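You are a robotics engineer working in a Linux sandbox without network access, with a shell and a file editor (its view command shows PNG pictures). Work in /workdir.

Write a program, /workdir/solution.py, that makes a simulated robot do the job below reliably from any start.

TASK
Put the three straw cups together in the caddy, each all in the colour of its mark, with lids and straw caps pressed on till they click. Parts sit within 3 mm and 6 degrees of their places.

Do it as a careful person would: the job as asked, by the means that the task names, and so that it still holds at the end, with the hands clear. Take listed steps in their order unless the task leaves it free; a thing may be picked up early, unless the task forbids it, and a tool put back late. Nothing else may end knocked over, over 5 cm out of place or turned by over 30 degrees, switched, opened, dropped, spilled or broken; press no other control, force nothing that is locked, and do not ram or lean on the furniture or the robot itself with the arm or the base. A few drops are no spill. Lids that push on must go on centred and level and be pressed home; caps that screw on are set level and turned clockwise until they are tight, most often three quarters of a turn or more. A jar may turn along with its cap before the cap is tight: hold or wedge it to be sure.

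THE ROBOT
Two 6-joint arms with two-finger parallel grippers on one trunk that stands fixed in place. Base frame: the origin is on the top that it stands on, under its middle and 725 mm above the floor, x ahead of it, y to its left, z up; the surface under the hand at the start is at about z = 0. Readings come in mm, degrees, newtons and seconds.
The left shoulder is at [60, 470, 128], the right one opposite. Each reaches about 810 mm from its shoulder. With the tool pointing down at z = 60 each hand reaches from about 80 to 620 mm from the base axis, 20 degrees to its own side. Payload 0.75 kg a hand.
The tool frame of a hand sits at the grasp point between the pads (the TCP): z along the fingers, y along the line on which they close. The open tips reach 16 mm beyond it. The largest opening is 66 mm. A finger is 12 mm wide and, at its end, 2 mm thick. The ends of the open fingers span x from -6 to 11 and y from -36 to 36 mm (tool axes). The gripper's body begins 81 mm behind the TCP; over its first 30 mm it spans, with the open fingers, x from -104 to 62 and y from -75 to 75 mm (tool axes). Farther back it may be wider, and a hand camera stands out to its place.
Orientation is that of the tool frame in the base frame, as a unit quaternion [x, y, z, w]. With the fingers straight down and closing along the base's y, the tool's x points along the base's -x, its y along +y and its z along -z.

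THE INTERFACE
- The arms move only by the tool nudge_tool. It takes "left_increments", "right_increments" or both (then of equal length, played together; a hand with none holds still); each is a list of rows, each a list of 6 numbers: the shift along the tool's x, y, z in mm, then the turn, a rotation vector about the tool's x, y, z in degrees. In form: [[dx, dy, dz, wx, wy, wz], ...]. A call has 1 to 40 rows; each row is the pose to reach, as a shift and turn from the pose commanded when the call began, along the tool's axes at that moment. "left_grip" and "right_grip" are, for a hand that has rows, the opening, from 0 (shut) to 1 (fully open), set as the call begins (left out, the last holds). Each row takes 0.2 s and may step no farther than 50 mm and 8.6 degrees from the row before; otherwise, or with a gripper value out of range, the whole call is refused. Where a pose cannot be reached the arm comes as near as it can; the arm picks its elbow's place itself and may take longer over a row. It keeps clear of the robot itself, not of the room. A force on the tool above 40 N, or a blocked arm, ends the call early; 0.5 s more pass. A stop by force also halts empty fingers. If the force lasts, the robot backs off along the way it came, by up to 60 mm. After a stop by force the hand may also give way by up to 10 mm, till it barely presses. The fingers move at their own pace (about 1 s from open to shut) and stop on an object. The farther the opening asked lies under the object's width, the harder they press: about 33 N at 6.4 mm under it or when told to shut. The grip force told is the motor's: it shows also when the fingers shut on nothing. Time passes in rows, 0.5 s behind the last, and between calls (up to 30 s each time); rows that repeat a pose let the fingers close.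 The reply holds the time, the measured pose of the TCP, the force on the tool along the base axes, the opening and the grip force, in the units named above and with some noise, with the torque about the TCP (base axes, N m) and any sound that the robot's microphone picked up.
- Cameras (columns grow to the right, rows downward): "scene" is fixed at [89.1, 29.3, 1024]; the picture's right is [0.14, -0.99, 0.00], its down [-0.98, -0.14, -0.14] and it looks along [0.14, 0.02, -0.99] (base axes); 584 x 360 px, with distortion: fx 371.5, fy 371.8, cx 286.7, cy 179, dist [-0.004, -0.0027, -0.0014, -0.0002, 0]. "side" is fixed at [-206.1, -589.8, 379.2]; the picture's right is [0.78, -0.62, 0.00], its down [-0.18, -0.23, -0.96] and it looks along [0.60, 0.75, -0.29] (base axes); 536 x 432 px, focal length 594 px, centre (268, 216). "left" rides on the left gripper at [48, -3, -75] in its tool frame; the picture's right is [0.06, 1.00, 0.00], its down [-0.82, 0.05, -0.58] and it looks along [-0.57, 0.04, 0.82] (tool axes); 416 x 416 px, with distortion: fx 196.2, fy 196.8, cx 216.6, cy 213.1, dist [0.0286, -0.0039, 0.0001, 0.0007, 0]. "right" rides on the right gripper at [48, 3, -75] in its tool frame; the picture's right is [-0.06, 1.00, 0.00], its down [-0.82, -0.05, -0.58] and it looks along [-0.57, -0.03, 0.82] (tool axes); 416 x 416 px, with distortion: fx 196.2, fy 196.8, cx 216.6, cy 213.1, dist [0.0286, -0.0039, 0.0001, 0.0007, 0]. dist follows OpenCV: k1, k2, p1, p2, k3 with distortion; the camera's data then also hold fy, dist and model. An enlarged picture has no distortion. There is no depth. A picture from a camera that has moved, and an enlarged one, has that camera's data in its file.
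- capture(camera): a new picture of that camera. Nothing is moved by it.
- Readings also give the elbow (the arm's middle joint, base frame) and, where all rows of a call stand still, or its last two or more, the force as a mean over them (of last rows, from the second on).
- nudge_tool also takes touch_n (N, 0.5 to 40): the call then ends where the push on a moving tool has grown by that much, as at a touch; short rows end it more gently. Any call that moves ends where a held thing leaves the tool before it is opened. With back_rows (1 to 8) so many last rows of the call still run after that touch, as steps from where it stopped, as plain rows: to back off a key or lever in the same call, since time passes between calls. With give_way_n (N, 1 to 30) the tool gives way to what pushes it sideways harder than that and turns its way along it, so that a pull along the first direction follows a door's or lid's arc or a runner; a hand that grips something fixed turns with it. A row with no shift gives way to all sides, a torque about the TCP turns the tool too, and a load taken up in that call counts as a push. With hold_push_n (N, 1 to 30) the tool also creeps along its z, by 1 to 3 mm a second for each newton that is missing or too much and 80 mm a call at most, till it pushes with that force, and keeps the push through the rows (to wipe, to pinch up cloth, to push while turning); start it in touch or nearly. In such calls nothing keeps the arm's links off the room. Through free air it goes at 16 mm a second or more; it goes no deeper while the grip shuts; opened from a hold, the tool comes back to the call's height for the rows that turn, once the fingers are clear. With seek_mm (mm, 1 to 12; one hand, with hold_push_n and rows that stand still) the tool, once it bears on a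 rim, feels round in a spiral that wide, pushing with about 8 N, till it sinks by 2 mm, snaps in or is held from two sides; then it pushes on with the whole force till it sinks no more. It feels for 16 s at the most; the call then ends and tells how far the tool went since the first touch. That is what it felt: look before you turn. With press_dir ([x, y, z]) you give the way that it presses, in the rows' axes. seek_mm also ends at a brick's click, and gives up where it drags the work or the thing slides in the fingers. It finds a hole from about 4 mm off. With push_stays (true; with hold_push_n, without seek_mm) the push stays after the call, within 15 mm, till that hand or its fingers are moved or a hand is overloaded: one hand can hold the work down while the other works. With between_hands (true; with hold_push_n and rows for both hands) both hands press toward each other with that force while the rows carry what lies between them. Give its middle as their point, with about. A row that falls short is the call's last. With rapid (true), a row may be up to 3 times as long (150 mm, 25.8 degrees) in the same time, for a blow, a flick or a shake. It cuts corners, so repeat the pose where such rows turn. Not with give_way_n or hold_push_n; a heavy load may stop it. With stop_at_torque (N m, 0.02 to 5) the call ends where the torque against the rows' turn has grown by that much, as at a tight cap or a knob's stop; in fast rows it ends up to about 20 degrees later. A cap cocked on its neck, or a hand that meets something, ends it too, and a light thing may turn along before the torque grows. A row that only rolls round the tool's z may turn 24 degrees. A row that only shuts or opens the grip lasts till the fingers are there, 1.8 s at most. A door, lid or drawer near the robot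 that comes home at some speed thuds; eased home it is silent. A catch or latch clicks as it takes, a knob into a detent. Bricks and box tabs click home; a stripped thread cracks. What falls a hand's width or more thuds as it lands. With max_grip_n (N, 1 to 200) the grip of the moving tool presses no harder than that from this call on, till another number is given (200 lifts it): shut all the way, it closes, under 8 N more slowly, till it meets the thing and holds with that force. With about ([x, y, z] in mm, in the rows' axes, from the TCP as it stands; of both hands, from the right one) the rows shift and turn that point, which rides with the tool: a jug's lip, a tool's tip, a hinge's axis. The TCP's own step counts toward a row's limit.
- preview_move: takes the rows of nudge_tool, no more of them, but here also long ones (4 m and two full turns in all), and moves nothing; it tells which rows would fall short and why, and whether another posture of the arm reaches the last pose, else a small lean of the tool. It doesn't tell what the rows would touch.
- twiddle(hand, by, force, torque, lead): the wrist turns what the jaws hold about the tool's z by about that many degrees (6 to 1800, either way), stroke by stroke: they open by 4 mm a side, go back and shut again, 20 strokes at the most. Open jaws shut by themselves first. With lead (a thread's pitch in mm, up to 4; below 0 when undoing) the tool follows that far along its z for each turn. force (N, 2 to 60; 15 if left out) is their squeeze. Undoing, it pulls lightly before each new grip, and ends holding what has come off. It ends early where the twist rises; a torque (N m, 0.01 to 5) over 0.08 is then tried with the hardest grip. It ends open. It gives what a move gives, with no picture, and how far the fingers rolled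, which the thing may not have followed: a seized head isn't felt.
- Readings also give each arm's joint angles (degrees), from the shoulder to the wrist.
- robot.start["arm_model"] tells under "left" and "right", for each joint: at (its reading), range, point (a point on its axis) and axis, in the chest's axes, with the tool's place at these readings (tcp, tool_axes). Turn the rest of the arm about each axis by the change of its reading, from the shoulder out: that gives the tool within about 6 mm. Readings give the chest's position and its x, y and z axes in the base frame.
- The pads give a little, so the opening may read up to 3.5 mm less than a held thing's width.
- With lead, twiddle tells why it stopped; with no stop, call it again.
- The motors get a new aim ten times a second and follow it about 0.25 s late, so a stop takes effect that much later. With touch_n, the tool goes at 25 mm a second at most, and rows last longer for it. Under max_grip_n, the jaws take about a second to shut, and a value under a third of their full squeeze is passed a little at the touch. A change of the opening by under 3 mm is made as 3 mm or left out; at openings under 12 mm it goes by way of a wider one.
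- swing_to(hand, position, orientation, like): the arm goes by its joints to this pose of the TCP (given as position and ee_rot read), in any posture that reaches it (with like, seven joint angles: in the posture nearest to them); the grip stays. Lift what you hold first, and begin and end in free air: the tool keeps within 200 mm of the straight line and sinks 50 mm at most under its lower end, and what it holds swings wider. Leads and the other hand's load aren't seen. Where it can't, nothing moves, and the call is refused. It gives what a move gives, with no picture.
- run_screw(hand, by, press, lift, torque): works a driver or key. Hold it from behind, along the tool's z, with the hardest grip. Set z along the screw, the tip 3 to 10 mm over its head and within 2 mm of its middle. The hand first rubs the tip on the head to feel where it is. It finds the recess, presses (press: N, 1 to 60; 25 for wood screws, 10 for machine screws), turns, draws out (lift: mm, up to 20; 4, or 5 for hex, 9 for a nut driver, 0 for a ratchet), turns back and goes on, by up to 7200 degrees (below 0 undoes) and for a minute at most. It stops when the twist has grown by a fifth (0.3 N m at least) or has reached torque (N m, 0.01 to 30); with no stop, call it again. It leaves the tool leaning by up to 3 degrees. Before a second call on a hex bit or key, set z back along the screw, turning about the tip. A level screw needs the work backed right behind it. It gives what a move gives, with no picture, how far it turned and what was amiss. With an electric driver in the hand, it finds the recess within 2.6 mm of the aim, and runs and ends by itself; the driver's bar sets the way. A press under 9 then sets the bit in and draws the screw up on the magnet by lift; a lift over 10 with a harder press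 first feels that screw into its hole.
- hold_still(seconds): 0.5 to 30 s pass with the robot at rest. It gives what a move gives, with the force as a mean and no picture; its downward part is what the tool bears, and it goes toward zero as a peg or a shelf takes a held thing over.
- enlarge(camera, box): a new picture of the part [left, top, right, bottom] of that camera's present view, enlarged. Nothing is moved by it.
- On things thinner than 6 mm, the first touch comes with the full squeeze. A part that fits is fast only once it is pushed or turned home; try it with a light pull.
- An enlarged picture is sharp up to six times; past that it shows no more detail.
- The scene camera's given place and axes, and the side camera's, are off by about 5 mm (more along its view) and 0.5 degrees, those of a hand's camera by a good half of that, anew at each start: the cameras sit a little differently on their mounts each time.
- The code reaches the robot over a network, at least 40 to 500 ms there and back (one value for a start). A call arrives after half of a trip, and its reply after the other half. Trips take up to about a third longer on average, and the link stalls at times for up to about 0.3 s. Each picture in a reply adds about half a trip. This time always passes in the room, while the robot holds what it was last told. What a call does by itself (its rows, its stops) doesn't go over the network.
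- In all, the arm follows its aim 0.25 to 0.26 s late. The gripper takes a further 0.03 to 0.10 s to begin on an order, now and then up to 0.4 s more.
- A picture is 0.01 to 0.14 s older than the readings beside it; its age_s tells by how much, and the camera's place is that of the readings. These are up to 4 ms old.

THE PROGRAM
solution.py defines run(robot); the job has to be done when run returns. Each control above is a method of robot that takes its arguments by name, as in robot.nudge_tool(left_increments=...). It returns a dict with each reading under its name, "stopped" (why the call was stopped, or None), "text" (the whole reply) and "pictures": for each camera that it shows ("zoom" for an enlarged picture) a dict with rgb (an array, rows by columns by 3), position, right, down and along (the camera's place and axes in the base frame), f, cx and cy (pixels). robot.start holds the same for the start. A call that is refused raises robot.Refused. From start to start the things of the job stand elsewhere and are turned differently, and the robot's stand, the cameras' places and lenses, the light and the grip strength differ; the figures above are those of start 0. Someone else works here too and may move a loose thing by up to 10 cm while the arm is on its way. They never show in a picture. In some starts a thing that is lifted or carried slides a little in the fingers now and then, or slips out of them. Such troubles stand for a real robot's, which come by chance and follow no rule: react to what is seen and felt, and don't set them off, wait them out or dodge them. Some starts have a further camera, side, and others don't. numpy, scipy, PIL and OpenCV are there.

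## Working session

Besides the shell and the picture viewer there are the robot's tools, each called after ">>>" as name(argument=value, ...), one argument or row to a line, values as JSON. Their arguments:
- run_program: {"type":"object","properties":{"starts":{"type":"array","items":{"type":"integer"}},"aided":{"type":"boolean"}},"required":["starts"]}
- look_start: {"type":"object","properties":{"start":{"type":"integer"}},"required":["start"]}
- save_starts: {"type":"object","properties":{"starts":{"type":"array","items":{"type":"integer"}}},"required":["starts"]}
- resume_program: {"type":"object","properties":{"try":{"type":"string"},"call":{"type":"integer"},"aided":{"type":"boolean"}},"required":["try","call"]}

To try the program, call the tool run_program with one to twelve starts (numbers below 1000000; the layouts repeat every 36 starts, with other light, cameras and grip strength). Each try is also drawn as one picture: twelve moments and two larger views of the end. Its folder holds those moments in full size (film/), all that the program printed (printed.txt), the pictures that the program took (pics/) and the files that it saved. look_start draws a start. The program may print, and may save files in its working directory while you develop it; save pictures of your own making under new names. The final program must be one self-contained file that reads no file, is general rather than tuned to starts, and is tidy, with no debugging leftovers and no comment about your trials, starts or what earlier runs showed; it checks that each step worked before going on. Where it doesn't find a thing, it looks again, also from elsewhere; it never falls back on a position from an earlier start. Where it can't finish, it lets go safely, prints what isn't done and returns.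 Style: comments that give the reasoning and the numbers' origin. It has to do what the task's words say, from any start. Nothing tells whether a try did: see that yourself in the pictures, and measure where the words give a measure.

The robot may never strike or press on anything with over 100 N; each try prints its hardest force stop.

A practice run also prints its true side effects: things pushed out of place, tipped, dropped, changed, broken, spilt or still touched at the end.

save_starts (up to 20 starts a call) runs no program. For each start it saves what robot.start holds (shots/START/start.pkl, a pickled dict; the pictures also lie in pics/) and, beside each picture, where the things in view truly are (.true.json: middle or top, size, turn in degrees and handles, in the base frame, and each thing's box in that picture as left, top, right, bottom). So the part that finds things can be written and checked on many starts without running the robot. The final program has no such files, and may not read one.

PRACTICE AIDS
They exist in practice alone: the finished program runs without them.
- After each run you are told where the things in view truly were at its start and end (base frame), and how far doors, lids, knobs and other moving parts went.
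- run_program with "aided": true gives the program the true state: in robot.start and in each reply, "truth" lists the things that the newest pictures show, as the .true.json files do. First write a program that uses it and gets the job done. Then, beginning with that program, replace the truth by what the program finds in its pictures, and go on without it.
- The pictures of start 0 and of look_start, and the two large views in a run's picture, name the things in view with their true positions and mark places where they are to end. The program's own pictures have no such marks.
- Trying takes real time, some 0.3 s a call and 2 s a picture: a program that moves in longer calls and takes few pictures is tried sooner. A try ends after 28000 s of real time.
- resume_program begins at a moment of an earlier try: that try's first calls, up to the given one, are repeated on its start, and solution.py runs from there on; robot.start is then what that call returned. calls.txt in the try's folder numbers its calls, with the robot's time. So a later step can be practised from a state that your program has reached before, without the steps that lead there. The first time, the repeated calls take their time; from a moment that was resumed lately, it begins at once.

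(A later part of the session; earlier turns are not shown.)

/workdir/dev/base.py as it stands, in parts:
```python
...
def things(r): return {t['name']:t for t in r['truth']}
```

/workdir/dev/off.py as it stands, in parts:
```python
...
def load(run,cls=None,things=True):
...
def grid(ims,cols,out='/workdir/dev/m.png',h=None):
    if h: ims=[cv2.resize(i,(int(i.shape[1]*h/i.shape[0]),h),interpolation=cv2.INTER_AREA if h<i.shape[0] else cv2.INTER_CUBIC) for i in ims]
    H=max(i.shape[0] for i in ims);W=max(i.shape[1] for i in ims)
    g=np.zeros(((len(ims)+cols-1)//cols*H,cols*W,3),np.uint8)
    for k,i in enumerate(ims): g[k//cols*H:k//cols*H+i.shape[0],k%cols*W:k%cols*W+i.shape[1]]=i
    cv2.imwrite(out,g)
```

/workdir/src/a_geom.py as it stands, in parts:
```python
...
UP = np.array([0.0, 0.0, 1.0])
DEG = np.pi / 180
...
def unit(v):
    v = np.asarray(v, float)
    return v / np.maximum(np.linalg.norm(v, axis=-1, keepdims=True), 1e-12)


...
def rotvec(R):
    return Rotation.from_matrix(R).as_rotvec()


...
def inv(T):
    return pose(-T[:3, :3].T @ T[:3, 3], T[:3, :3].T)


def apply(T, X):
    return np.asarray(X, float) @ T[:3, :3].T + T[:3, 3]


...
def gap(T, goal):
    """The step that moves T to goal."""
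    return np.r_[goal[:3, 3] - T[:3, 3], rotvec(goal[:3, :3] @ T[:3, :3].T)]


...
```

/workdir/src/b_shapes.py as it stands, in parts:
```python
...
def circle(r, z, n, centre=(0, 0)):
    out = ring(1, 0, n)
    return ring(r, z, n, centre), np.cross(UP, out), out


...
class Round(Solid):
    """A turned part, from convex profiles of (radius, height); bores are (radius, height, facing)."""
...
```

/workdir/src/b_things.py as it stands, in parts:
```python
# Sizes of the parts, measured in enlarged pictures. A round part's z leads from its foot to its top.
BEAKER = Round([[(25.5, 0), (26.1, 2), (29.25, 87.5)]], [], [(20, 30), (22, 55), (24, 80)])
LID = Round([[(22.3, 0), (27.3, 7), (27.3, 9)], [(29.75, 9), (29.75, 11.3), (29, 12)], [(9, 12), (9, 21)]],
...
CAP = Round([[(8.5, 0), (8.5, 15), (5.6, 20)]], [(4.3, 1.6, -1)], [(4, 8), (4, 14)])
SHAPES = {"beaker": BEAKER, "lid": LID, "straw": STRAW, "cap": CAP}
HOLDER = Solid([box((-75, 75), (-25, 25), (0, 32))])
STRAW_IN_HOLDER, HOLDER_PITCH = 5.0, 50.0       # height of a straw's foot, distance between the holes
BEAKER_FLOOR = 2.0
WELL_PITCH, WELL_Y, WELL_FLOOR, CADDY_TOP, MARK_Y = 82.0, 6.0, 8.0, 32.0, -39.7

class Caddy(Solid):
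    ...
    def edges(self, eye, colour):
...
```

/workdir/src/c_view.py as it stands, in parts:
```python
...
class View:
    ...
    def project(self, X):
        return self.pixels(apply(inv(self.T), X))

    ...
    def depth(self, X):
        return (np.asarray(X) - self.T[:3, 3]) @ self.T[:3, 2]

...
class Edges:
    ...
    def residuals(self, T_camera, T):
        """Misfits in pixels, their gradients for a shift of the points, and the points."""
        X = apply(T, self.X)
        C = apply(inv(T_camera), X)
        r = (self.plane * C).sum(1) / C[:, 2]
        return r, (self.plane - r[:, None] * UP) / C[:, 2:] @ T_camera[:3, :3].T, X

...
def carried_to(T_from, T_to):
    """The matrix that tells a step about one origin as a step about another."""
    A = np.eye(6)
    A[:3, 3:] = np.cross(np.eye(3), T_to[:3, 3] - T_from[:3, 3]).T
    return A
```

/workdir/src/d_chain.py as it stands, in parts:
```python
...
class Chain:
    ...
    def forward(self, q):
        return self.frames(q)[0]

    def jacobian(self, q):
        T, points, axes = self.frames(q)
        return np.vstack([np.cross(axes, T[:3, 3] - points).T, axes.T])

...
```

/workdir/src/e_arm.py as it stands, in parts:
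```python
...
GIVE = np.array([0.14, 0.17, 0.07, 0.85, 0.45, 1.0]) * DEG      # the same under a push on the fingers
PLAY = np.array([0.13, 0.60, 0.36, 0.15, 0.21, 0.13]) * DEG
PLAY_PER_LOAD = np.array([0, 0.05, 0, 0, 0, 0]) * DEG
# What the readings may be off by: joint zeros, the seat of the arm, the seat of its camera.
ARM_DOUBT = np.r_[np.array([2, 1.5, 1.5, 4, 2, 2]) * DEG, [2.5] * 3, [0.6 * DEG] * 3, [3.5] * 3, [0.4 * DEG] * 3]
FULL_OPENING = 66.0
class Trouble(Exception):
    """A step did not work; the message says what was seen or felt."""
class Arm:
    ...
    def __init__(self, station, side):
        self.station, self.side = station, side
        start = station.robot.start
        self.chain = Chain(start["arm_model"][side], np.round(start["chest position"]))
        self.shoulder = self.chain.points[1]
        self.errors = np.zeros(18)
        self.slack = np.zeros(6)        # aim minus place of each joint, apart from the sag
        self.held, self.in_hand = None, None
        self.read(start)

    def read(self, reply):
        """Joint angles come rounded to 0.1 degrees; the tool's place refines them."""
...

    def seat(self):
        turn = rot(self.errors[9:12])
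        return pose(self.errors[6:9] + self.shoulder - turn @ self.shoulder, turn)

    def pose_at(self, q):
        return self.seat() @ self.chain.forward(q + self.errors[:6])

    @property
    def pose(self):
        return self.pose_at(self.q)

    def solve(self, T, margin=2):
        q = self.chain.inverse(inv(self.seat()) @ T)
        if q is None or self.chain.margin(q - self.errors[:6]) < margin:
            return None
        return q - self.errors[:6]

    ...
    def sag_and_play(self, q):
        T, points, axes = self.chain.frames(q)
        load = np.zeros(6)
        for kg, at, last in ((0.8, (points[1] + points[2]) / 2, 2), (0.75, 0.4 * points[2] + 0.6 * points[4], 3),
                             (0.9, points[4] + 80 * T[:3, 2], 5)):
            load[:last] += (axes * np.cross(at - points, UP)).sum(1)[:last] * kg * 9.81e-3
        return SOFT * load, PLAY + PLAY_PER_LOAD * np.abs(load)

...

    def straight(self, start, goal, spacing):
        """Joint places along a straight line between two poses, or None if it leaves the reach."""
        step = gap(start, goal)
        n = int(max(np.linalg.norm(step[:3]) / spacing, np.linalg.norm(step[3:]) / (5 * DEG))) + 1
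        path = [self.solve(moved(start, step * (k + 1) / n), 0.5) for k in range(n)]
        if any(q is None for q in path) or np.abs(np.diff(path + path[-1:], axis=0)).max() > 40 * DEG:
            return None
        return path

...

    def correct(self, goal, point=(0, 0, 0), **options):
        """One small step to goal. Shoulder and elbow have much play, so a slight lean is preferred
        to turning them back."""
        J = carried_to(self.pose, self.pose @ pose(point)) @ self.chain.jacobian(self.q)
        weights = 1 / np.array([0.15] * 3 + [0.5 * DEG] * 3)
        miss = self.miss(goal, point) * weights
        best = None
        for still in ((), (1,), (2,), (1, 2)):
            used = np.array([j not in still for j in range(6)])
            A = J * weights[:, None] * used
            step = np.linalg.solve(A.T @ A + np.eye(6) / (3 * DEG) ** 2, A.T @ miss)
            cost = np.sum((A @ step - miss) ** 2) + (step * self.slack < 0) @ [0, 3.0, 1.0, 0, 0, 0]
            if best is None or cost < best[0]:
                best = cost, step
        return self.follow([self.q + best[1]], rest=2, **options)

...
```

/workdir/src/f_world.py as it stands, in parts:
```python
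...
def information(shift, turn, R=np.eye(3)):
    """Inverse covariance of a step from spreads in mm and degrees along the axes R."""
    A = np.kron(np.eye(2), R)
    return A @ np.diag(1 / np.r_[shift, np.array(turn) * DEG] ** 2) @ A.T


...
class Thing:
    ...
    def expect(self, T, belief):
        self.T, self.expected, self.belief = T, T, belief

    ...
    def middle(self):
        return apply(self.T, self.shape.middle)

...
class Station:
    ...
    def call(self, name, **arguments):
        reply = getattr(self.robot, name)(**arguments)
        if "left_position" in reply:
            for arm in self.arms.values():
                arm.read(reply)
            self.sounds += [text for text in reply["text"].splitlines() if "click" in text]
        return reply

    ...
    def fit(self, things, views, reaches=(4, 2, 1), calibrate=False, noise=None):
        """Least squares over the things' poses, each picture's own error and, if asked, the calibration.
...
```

View /workdir/dev/m.png

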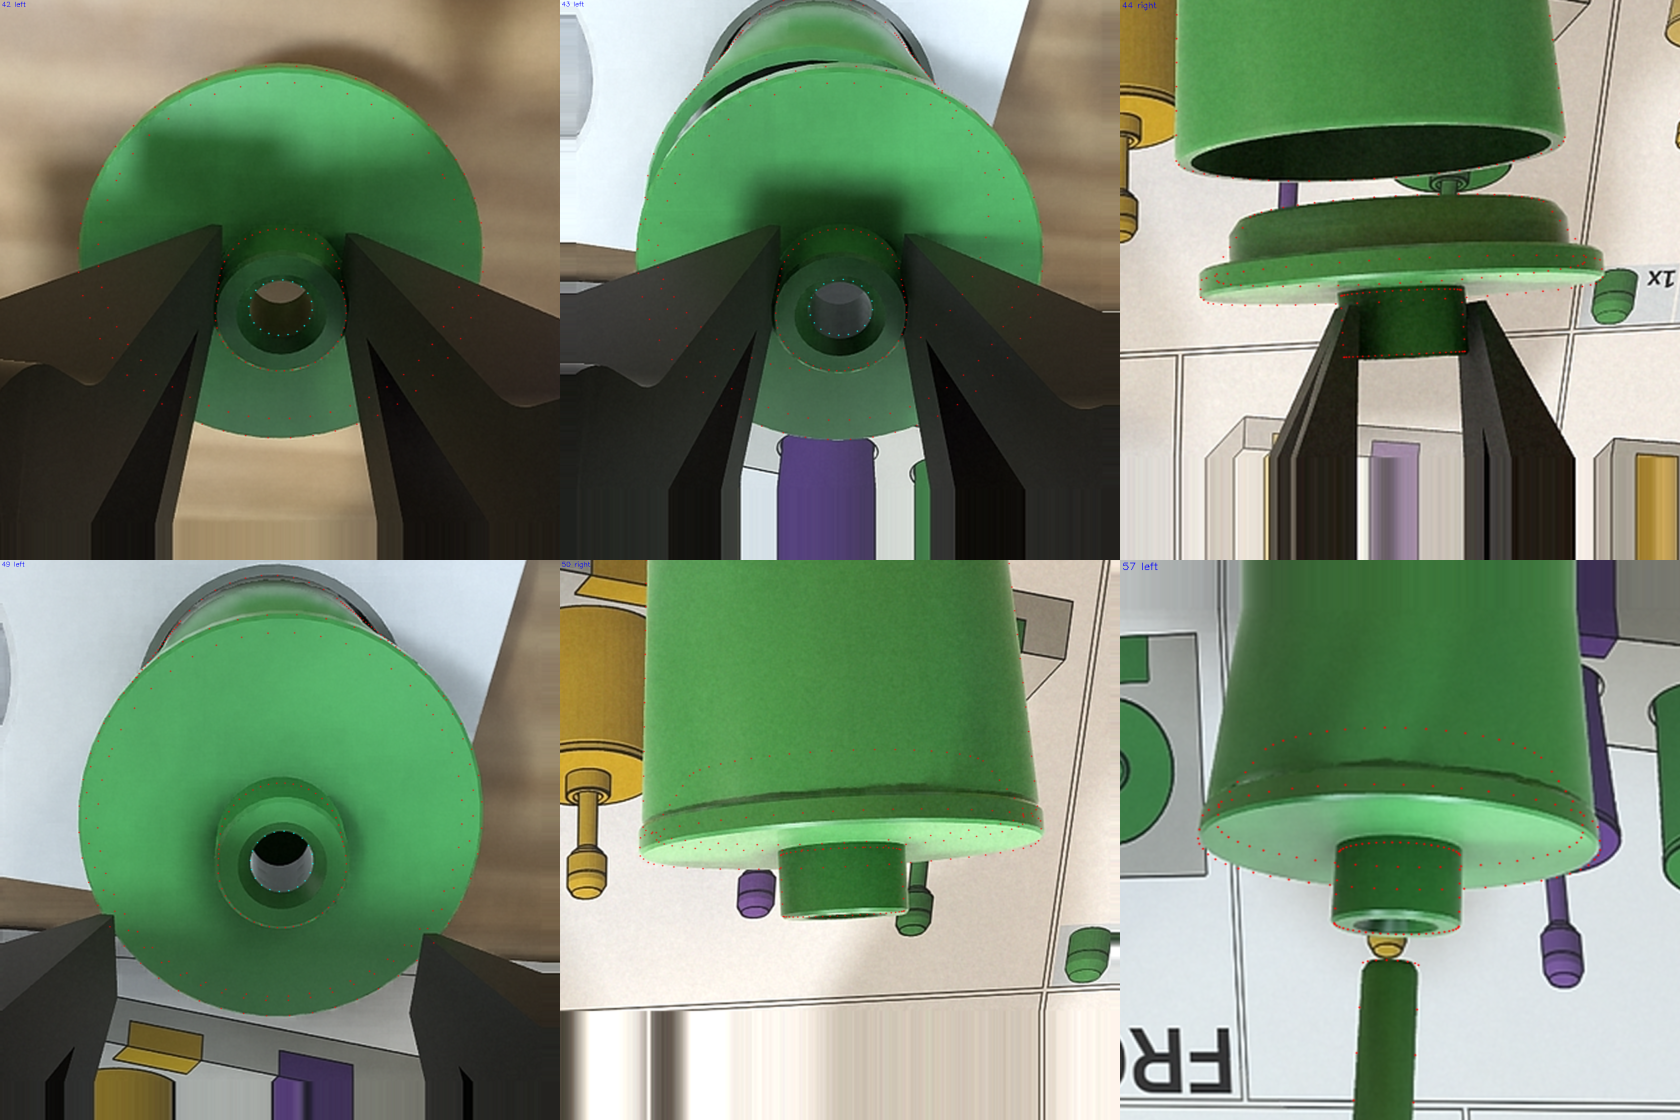

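```bash
cd /workdir && cat > dev/t21.py <<'EOF'
exec(open('/workdir/dev/off.py').read())
st,V=load('011')
def section(v,T,rs,zs,k=16):
    eye=apply(inv(T),v.T[:3,3]); h=unit(np.cross(UP,eye*[1,1,0]))
    r,z=np.meshgrid(np.arange(rs[0],rs[1],1/k),np.arange(zs[1],zs[0],-1/k))
    X=apply(T,r[...,None]*h+z[...,None]*UP)
    im=cv2.remap((v.rgb*255).astype(np.uint8)[...,::-1].copy(),*v.project(X).astype(np.float32).transpose(2,0,1),cv2.INTER_CUBIC)
    for x in range(int(rs[0]),int(rs[1])):
        for y in range(int(zs[0]),int(zs[1])):
            if x%2==0 and y%2==0: cv2.circle(im,(int((x-rs[0])*k),int((zs[1]-y)*k)),2 if x%10==0 and y%10==0 else 1,(0,0,255),-1)
    print(v.number,'eye',eye, 'elev',np.degrees(np.arctan2(eye[2],np.hypot(*eye[:2]))))
    return im
if __name__=='__main__':
    ims=[section(V[n],V[n].fitted['green lid'],(-34,34),(-12,26),12) for n in (44,46,48,50)]
    grid(ims,2)
EOF
python3 dev/t21.py
```

```text
44 eye [-192.78  -51.93   21.18] elev 6.057059952452704
46 eye [-190.95  -48.2    37.01] elev 10.64393740616098
48 eye [-197.69  -49.36   16.99] elev 4.766470799969899
50 eye [-194.22  -47.09   28.17] elev 8.024705330092026
```

View /workdir/dev/m.png

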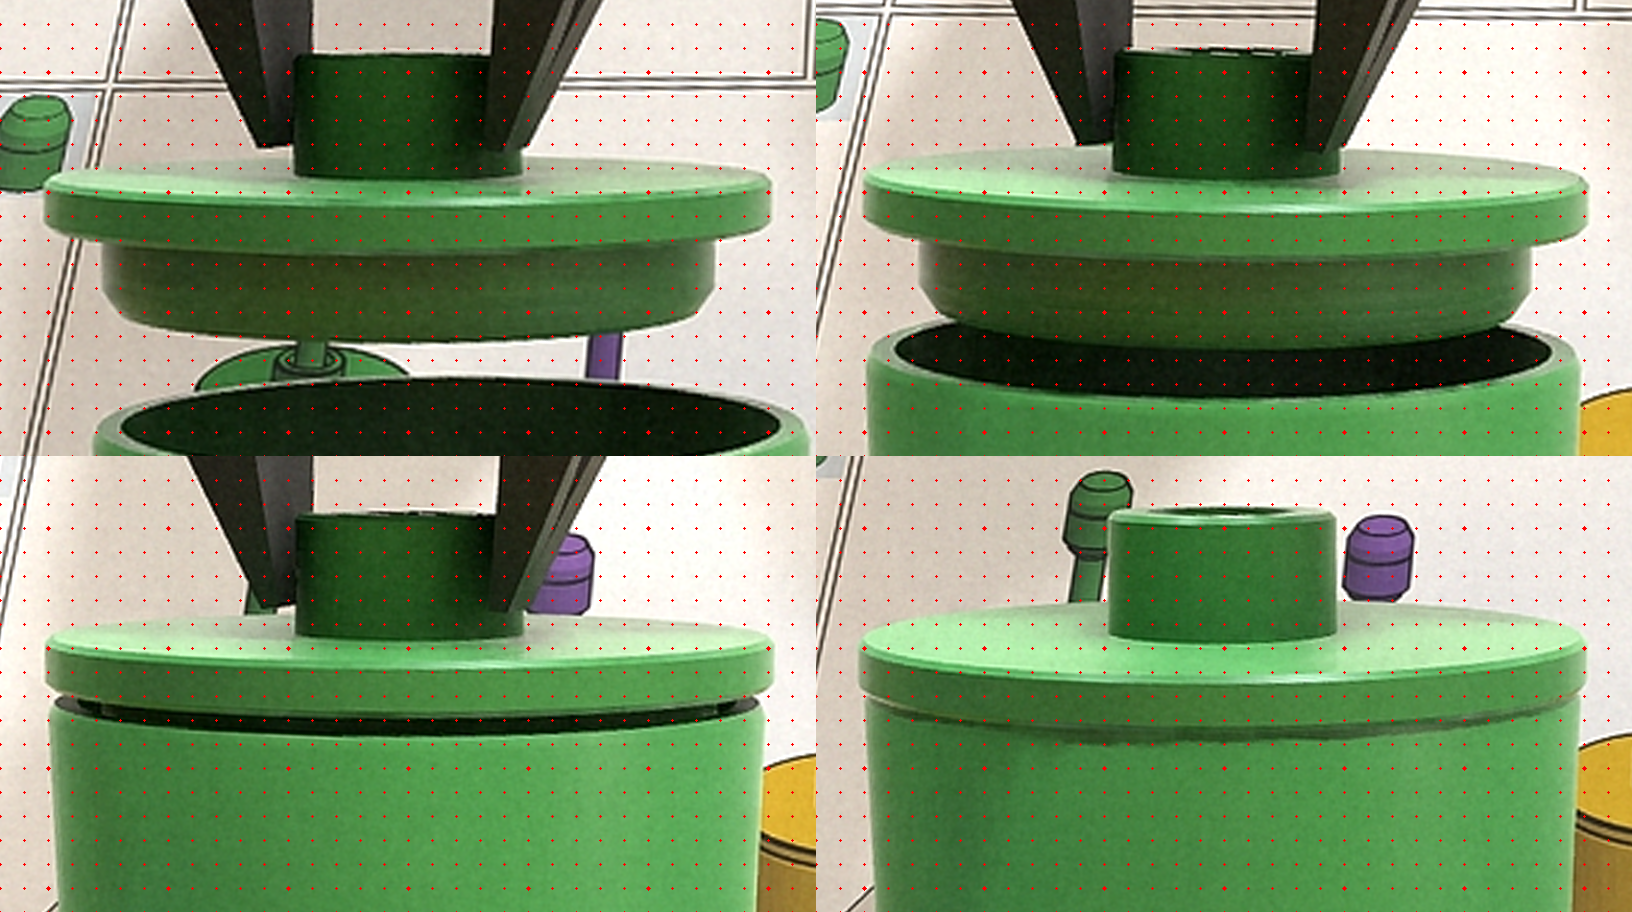

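```bash
cd /workdir && python3 - <<'EOF'
import json,glob
d=json.load(open('shots/9/pics/000_scene.true.json'))
print(type(d), d.keys() if isinstance(d,dict) else '')
for t in (d['things'] if isinstance(d,dict) and 'things' in d else d):
    if 'green' in t['name'] or 'caddy' in t['name'] or 'holder' in t['name']: print(t)
EOF
cat > dev/t22.py <<'EOF'
exec(open('/workdir/dev/t21.py').read().split("if __name__")[0])
ims=[section(V[n],V[n].fitted['green cap'],(-16,16),(-6,26),18) for n in (64,65,66,68)]
ims+=[section(V[n],V[n].fitted['green straw'],(-16,16),z,18) for n,z in ((57,(-14,18)),(52,(114,146)))]
grid(ims,3)
EOF
python3 dev/t22.py
```

```text
<class 'dict'> dict_keys(['time_s', 'things'])
{'name': 'cup caddy', 'centre': [400.0, 87.0, 16.0], 'size': [250.0, 98.0, 32.0], 'yaw': -95.0, 'tilt': 0, 'foot_top_z': [0.0, 32.0], 'box': [259, 70, 349, 153]}
{'name': 'green beaker', 'centre': [260.0, 212.0, 44.0], 'size': [60.0, 58.0, 88.0], 'yaw': 87.0, 'tilt': 0, 'foot_top_z': [0.0, 88.0], 'box': [208, 110, 241, 150]}
{'name': 'green straw', 'centre': [448.0, -189.0, 75.0], 'size': [14.0, 14.0, 140.0], 'yaw': -8.0, 'tilt': 0, 'foot_top_z': [5.0, 145.0], 'box': [433, 181, 456, 199]}
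{'name': 'green beaker lid', 'centre': [227.0, -10.0, 11.0], 'size': [60.0, 60.0, 21.0], 'yaw': -62.0, 'tilt': 0, 'foot_top_z': [0.0, 21.0], 'box': [281, 204, 310, 234]}
{'name': 'green straw cap', 'centre': [170.0, -107.0, 9.0], 'size': [17.0, 17.0, 20.0], 'yaw': -40.0, 'tilt': 90, 'foot_top_z': [0.0, 17.0], 'box': [307, 268, 317, 277]}
{'name': 'straw holder', 'centre': [398.0, -182.0, 16.0], 'size': [150.0, 50.0, 32.0], 'yaw': -8.0, 'tilt': 0, 'foot_top_z': [0.0, 32.0], 'box': [397, 180, 453, 234]}
64 eye [-92.03  92.79 -15.92] elev -6.9472130886007
65 eye [-61.49  64.53 -21.11] elev -13.325323637124564
66 eye [-89.65   2.4  -19.62] elev -12.338858193092584
68 eye [159.33 128.05  28.02] elev 7.804585779299557
57 eye [ 30.07 207.96  27.64] elev 7.493032900647603
52 eye [  8.85 -94.42 105.2 ] elev 47.9651445175367
```

View /workdir/dev/m.png

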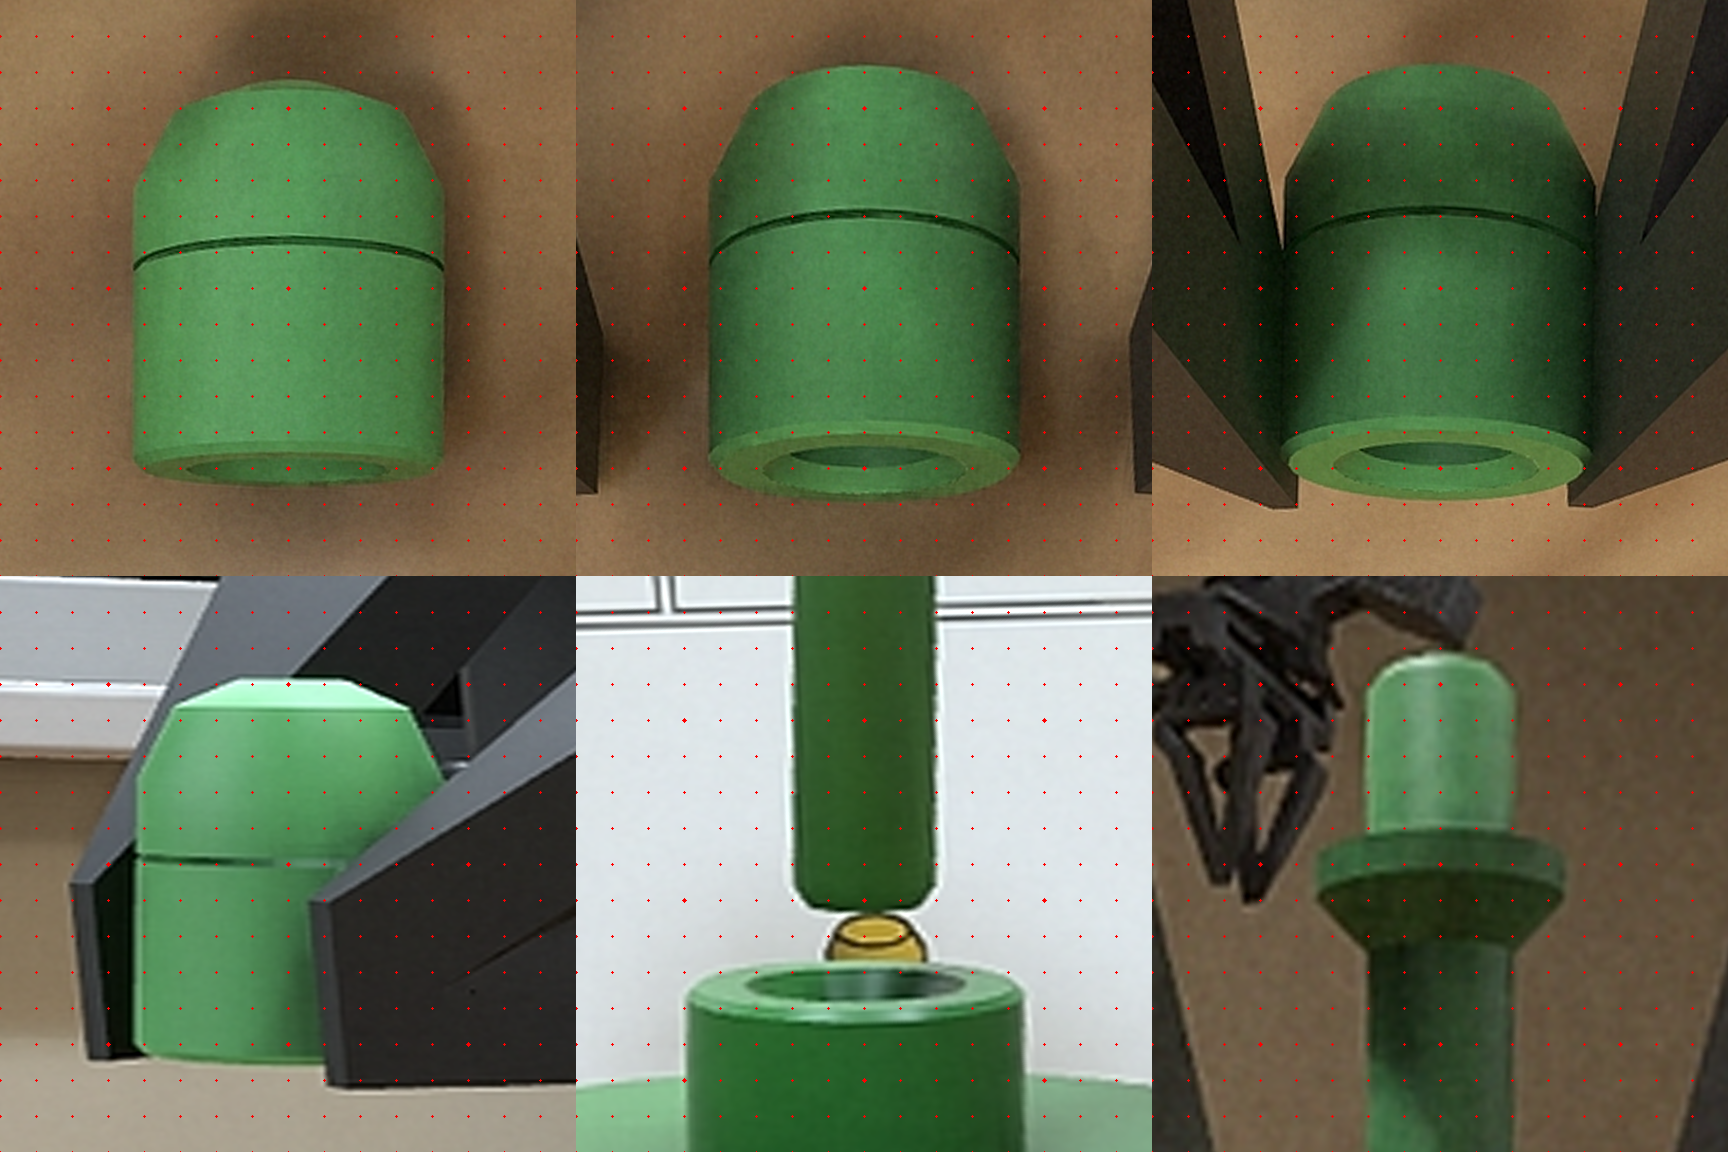

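```bash
cd /workdir && python3 - <<'EOF'
import re
s=open('src/b_things.py').read()
a=s.index('BEAKER = '); b=s.index('SHAPES = ')
s=s[:a]+'''BEAKER = Round([[(25.5, 0), (26.1, 2), (29.25, 87.8)]], [], [(20, 30), (22, 55), (24, 80)])
LID = Round([[(23.7, 0), (25.1, 2.5), (25.1, 7)], [(29.8, 7), (29.8, 10.4), (29.2, 11)], [(9.2, 11), (9.2, 21)]],
            [(4.45, 18.6, 1)], [(16, 10), (24, 10)])
STRAW = Round([[(3, 0), (4, 1), (4, 139), (3, 140)], [(4.1, 125), (7, 128), (7, 130)]], [],
              [(0, z) for z in range(8, 130, 10)])
CAP = Round([[(8.5, 0), (8.5, 15.2), (6.4, 19), (2.8, 20.2)]], [(4.3, 1.6, -1)], [(4, 8), (4, 14)])
'''+s[b:]
s=s.replace('BEAKER_FLOOR = 2.0','BEAKER_FLOOR = 4.0').replace('82.0, 6.0, 8.0, 32.0','82.0, 6.0, 10.0, 32.0')
open('src/b_things.py','w').write(s)
EOF
cat > dev/t23.py <<'EOF'
exec(open('/workdir/dev/off.py').read())
st,V=load('011')
import collections
acc=collections.defaultdict(list)
for ns in ([29],[30],[31],[32,33],[34,35],[38,39],[40],[41],[42],[43,44],[45,46],[47,48],[49,50],[51],[52],[54,55],[56,57],[60,61],[64],[65],[66]):
    vs=[V[n] for n in ns]
    for n,T in vs[0].things.items(): st.things[n].T=T
    ths=[]
    for n,T in vs[0].fitted.items():
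        t=st.things[n]; t.expect(T,information([2]*3,[2]*3)); ths.append(t)
    st.fit(ths,vs,(2,1,0.7))
    print(ns,[(t.name,round(t.match,2),round(t.seen),(t.T[:3,3]-t.expected[:3,3]).round(1)) for t in ths],ths[0].T[2,3].round(1),ths[-1].T[2,3].round(1))
    for t in ths:
        for v in vs:
            e=st.edges(v,t,1.0)
            if not e or t.kind=='caddy': continue
            r=-e.residuals(v.T,t.T)[0]*v.depth(t.middle)/v.f[0]
            for X,x,w in zip(e.X,r,e.weight):
                z=X[2]; z=round(z) if t.kind in('lid','cap') else round(z/15)*15 if 3<z<t.shape.length-3 else round(z)
                if w>.8: acc[t.kind,z,round(np.hypot(*X[:2]))].append(x)
for k in sorted(acc):
    if len(acc[k])>4: print(k,len(acc[k]),np.median(acc[k]).round(2),np.std(acc[k]).round(2))
EOF
python3 dev/t23.py
```

```text
[29] [('green beaker', np.float64(0.78), 77, array([-0.1, -0. , -0. ]))] 1.3 1.3
[30] [('green beaker', np.float64(0.66), 63, array([ 0. ,  0.1, -0.3]))] 1.3 1.3
[31] [('green beaker', np.float64(0.66), 58, array([ 0.1, -0. , -0.3]))] 34.4 34.4
[32, 33] [('green beaker', np.float64(0.74), 121, array([ 0. ,  0. , -0.1])), ('caddy', np.float64(0.73), 150, array([ 0. ,  0.1, -0. ]))] 45.3 0.7
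[34, 35] [('green beaker', np.float64(0.79), 129, array([ 0. ,  0. , -0.2])), ('caddy', np.float64(0.74), 130, array([ 0.1,  0. , -0.1]))] 35.2 0.9
[38, 39] [('green beaker', np.float64(0.82), 103, array([ 0. , -0. , -0.3])), ('caddy', np.float64(0.67), 103, array([ 0. ,  0. , -0.1]))] 11.3 0.5
[40] [('green lid', np.float64(0.94), 64, array([-0.1,  0. ,  0.8]))] 1.8 1.8
[41] [('green lid', np.float64(0.89), 49, array([0.1, 0. , 0.3]))] 1.8 1.8
[42] [('green lid', np.float64(0.58), 28, array([0.3, 0. , 0.2]))] 31.8 31.8
[43, 44] [('green lid', np.float64(0.67), 74, array([0.2, 0. , 0.4])), ('green beaker', np.float64(0.75), 71, array([ 0.2, -0.1, -0.4]))] 108.9 11.2
[45, 46] [('green lid', np.float64(0.62), 56, array([-0.3, -0.1,  1.6])), ('green beaker', np.float64(0.78), 61, array([ 0. , -0. ,  0.6]))] 103.5 11.8
[47, 48] [('green lid', np.float64(0.67), 52, array([0.3, 0. , 0.4])), ('green beaker', np.float64(0.73), 53, array([-1.1, -0.2,  0.5]))] 95.1 12.3
[49, 50] [('green lid', np.float64(0.74), 87, array([0.1, 0.1, 0.6])), ('green beaker', np.float64(0.79), 50, array([ 0.7, -0.3,  0.2]))] 93.1 12.3
[51] [('green straw', np.float64(0.93), 52, array([-0.1,  0.7,  0.4]))] 6.6 6.6
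[52] [('green straw', np.float64(0.91), 48, array([-0.1,  0.5, -0. ]))] 6.8 6.8
[54, 55] [('green straw', np.float64(0.89), 49, array([-0.1, -0. , -0. ])), ('green lid', np.float64(0.87), 52, array([ 0.5, -0.2,  0.2]))] 132.3 92.2
[56, 57] [('green straw', np.float64(0.87), 53, array([-0.1, -0.3, -0.1])), ('green lid', np.float64(0.91), 55, array([ 0.1, -0.4,  0.3]))] 117.4 91.8
[60, 61] [('green straw', np.float64(0.9), 45, array([-0. ,  0.1,  0.4])), ('green lid', np.float64(0.86), 47, array([-0.4,  0.1,  0.4]))] 102.6 92.3
[64] [('green cap', np.float64(0.96), 92, array([ 0. , -0. ,  1.1]))] 9.2 9.2
[65] [('green cap', np.float64(0.96), 88, array([-0. ,  0.1,  0.8]))] 9.2 9.2
[66] [('green cap', np.float64(0.88), 44, array([0.1, 0.2, 1.3]))] 44.1 44.1
('beaker', 0, 26) 47 0.05 0.29
('beaker', 1, 26) 8 0.0 0.05
('beaker', 2, 26) 62 0.04 0.09
('beaker', 15, 27) 16 -0.11 0.21
('beaker', 30, 27) 66 -0.32 0.29
('beaker', 45, 27) 24 -0.31 0.36
('beaker', 45, 28) 76 -0.18 0.17
('beaker', 60, 28) 107 -0.02 0.34
('beaker', 75, 29) 109 0.13 0.19
('beaker', 88, 29) 226 0.01 0.24
('beaker', 90, 29) 25 0.31 0.2
('cap', 0, 8) 70 0.02 0.11
('cap', 4, 8) 8 0.05 0.02
('cap', 13, 8) 8 0.03 0.02
('cap', 15, 8) 6 -0.09 0.06
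('cap', 17, 7) 6 -0.02 0.01
('cap', 18, 7) 6 0.05 0.02
('cap', 19, 6) 54 -0.0 0.04
('lid', 0, 24) 22 0.05 0.15
('lid', 7, 30) 81 -0.04 0.18
('lid', 9, 30) 22 0.06 0.09
('lid', 10, 30) 125 0.01 0.08
('lid', 11, 29) 100 0.07 0.21
('lid', 11, 30) 7 0.14 0.15
('lid', 17, 9) 7 0.13 0.08
('lid', 19, 4) 55 -0.01 0.17
('lid', 19, 9) 7 0.14 0.08
('lid', 21, 9) 119 -0.11 0.19
('straw', 0, 3) 15 -0.0 0.07
('straw', 0, 4) 8 -0.0 0.02
('straw', 15, 4) 16 -0.02 0.03
('straw', 30, 4) 25 -0.03 0.06
('straw', 45, 4) 39 -0.01 0.22
('straw', 60, 4) 31 -0.0 0.14
('straw', 75, 4) 20 0.02 0.04
('straw', 90, 4) 22 0.02 0.05
('straw', 105, 4) 5 0.01 0.05
('straw', 120, 4) 14 0.0 0.07
('straw', 135, 7) 15 -0.19 0.09
('straw', 139, 4) 5 -0.05 0.04
('straw', 140, 3) 19 0.03 0.05
('straw', 140, 4) 7 0.06 0.05
```

```bash
cd /workdir && cp -r src dev/src_ctx2 && python3 - <<'EOF'
s=open('src/e_arm.py').read()
s=s.replace('''        self.slack = np.zeros(6)        # aim minus place of each joint, apart from the sag
''','''        self.aim, self.anchored = None, False       # the joints' last command, and whether it is sure
        self.way = np.zeros(6)                      # how each joint last turned
        self.learned = np.zeros((2, 6))             # corrections to both ends of the play
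''')
a=s.index('    @property\n    def aim(self):'); b=s.index('    def straight(')
s=s[:a]+'''    def band(self, q):
        """The least and the most by which an aim can lead its joint without moving it."""
        sag, play = self.sag_and_play(q)
        return np.array([sag - play, sag + play]) + self.learned

    def anchor(self):
        """Rows count from the last command, which no reading tells; swing_to sets one outright."""
        self.aim, self.anchored = self.q + self.sag_and_play(self.q)[0], True
        T = self.chain.forward(self.aim)
        try:
            self.station.call("swing_to", hand=self.side, position=T[:3, 3].tolist(),
                              orientation=Rotation.from_matrix(T[:3, :3]).as_quat().tolist(),
                              like=np.insert(self.aim / DEG, 2, 0).tolist())
        except self.station.robot.Refused:
            self.anchored = False

    def rows_between(self, a, b, speed=49.0):
        """How many rows the way between two postures takes at so many mm a row."""
        step = gap(self.chain.forward(a), self.chain.forward(b))
        return max(np.linalg.norm(step[:3]) / speed, np.linalg.norm(step[3:]) / (8.3 * DEG),
                   np.abs(b - a).max() / (16 * DEG))

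    def send(self, aims, **options):
        """Plays joint aims as rows, with more between those that are too far apart for one."""
        spaced = []
        for a, b in zip([self.aim] + aims, aims):
            n = int(self.rows_between(a, b)) + 1
            spaced += [a + (b - a) * (k + 1) / n for k in range(n)]
        for first in range(0, len(spaced), 40):
            part, back = spaced[first:first + 40], inv(self.chain.forward(self.aim))
            steps = [back @ self.chain.forward(aim) for aim in part]
            rows = [np.r_[D[:3, 3], rotvec(D[:3, :3]) / DEG].tolist() for D in steps]
            reply = self.station.call("nudge_tool", **{self.side + "_increments": rows}, **options)
            self.aim = part[-1]
            if reply["stopped"]:
                self.aim, self.anchored = self.q, False     # a stop sets the command to where the hand is
                break
        return reply["stopped"]

    def follow(self, path, speed=42.0, rest=2, **options):
        """Goes through joint places at speed mm a row, each aim leading its joint by the play.

        The motors' aims tremble by about 0.1 degrees, which would ratchet a joint on while its aim
        rests at an end of the play, so the aims return to the middle. Returns the last leading ones.
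        """
        places = np.array([self.q] + list(path))
        rows = np.cumsum([0] + [1e-6 + 1.1 * self.rows_between(a, b, 1.1 * speed) for a, b in zip(places, places[1:])])
        at = np.linspace(0, rows[-1], int(rows[-1]) + 2)
        if len(at) > 3:     # eases out
            at = np.r_[at[:-1], at[-1] - 0.3 * at[1], at[-1]]
        places = np.array([np.interp(at, rows, column) for column in places.T]).T
        aims, way = [], np.zeros(6)
        for here, q in zip(places, places[1:]):
            low, high = self.band(q)
            way = np.where(np.abs(q - here) > 0.01 * DEG, np.sign(q - here), way)
            lead = (high + low) / 2 + way * (high - low) / 2
            aims += [q + lead] if aims or len(at) < 3 else [here + lead, q + lead]
        self.way = np.where(way != 0, way, self.way)
        stopped = self.send(aims + aims[-1:] * rest + [q + (high + low) / 2] * bool(rest), **options)
        if stopped:
            raise Trouble(f"the {self.side} arm was stopped: {stopped}")
        return aims[-1]

'''+s[b:]
a=s.index('    def correct(')
s=s[:a]+'''    def correct(self, goal, point=(0, 0, 0), speed=6.0):
        """One short step to goal; what a joint falls short by goes into the ends of its play.
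        Shoulder and elbow have much play, so a slight lean is preferred to turning them back."""
        J = carried_to(self.pose, self.pose @ pose(point)) @ self.chain.jacobian(self.q)
        weights = 1 / np.array([0.3] * 3 + [0.5 * DEG] * 3)
        miss = self.miss(goal, point) * weights
        best = None
        for still in ((), (1,), (2,), (1, 2)):
            used = np.array([j not in still for j in range(6)])
            A = J * weights[:, None] * used
            step = np.linalg.solve(A.T @ A + np.eye(6) / (3 * DEG) ** 2, A.T @ miss)
            cost = np.sum((A @ step - miss) ** 2) + (step * self.way < 0) @ [0, 8.0, 3.0, 0, 0, 0]
            if best is None or cost < best[0]:
                best = cost, step
        step, start = best[1] * (np.abs(best[1]) > 0.04 * DEG), self.q
        self.follow([start + step], speed)
        gain = np.where((self.q - start) * np.sign(step) > 0.08 * DEG, 0.5, 0.9)
        self.learned += np.array([step < 0, step > 0]) * gain * (start + step - self.q)
        self.learned = np.clip(self.learned, -LEARNED_MOST, LEARNED_MOST)
        DBG('        step', step / DEG, (self.q - start - step) / DEG)

    def settle(self, goal, within, point=(0, 0, 0), height=1.0, tries=5):
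        """Corrects till the point is within so many mm sideways and in height."""
        for attempt in range(tries + 1):
            miss = self.miss(goal, point)
            DBG('      settle', miss[:3], miss[3:] / DEG)
            if np.hypot(*miss[:2]) < within and abs(miss[2]) < height and np.linalg.norm(miss[3:]) < 1.5 * DEG:
                return True
            if attempt < tries:
                self.correct(goal, point)
        return False

    def push(self, q, point, newtons):
        """Aims beyond q by as much as each joint gives under a force straight down on the point.
        Aiming lower along a line instead would push sideways by half as much again."""
        T = self.chain.forward(q)
        torque = (carried_to(T, T @ pose(point)) @ self.chain.jacobian(q))[2] * -newtons / 1000
        sag, play = self.sag_and_play(q)
        aim = q + sag + GIVE * torque + play * np.tanh(torque / 0.3)
        return self.send([self.aim + (aim - self.aim) * min(k / 3, 1) for k in range(1, 5)])

    def grip(self, width, force=200):
        self.send([self.aim], **{self.side + "_grip": float(np.clip(width / FULL_OPENING, 0, 1))}, max_grip_n=force)
'''
s=s.replace('''PLAY_PER_LOAD = np.array([0, 0.05, 0, 0, 0, 0]) * DEG
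''','''PLAY_PER_LOAD = np.array([0, 0.05, 0, 0, 0, 0]) * DEG
LEARNED_MOST = np.array([0.25, 0.7, 0.5, 0.25, 0.3, 0.2]) * DEG
''')
open('src/e_arm.py','w').write(s)
EOF
sed -n 1,20p runs/011_start9/printed.txt; grep -n ">>" runs/011_start9/dbg.txt | head; python3 - <<'EOF'
import pickle
d=pickle.load(open('/workdir/shots/9/start.pkl','rb')); print(d['text']); print(d.keys())
EOF
```

```text
127:   >> 137 339.10 nudge_tool ['heard: snap']
t: 0.0
left_position: [338.1, 246.0, 221.5]
left_ee_rot: [0.0, 1.0, 0.003, -0.004]
left_wrist_force: [-0.6, 0.2, -1.8]
left_moment: [-0.02, -0.02, 0.0]
left_gripper_width: 65.9
left_finger_force: 0.2
left_joint angles: [38.8, 0.1, 0.0, 91.2, 0.0, 89.4, 38.7]
left_elbow: [106.1, 432.9, 428.1]
right_position: [285.2, -52.9, 255.5]
right_ee_rot: [-0.001, 1.0, -0.006, -0.003]
right_wrist_force: [0.5, -0.4, 0.0]
right_moment: [-0.02, -0.03, -0.01]
right_gripper_width: 65.9
right_finger_force: 0.1
right_joint angles: [61.6, 27.1, 0.0, 46.0, 0.1, 107.7, 61.5]
right_elbow: [150.1, -302.9, 368.1]
chest position: [-0.1, -0.0, 128.2]
chest axes: [[1.0, 0.0004, 0.0], [-0.0004, 1.0, 0.0], [0.0, 0.0, 1.0]]
dict_keys(['stopped', 'text', 't', 'left_position', 'left_ee_rot', 'left_wrist_force', 'left_moment', 'left_gripper_width', 'left_finger_force', 'left_joint angles', 'left_elbow', 'right_position', 'right_ee_rot', 'right_wrist_force', 'right_moment', 'right_gripper_width', 'right_finger_force', 'right_joint angles', 'right_elbow', 'chest position', 'chest axes', 'pictures', 'arm_model'])
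```

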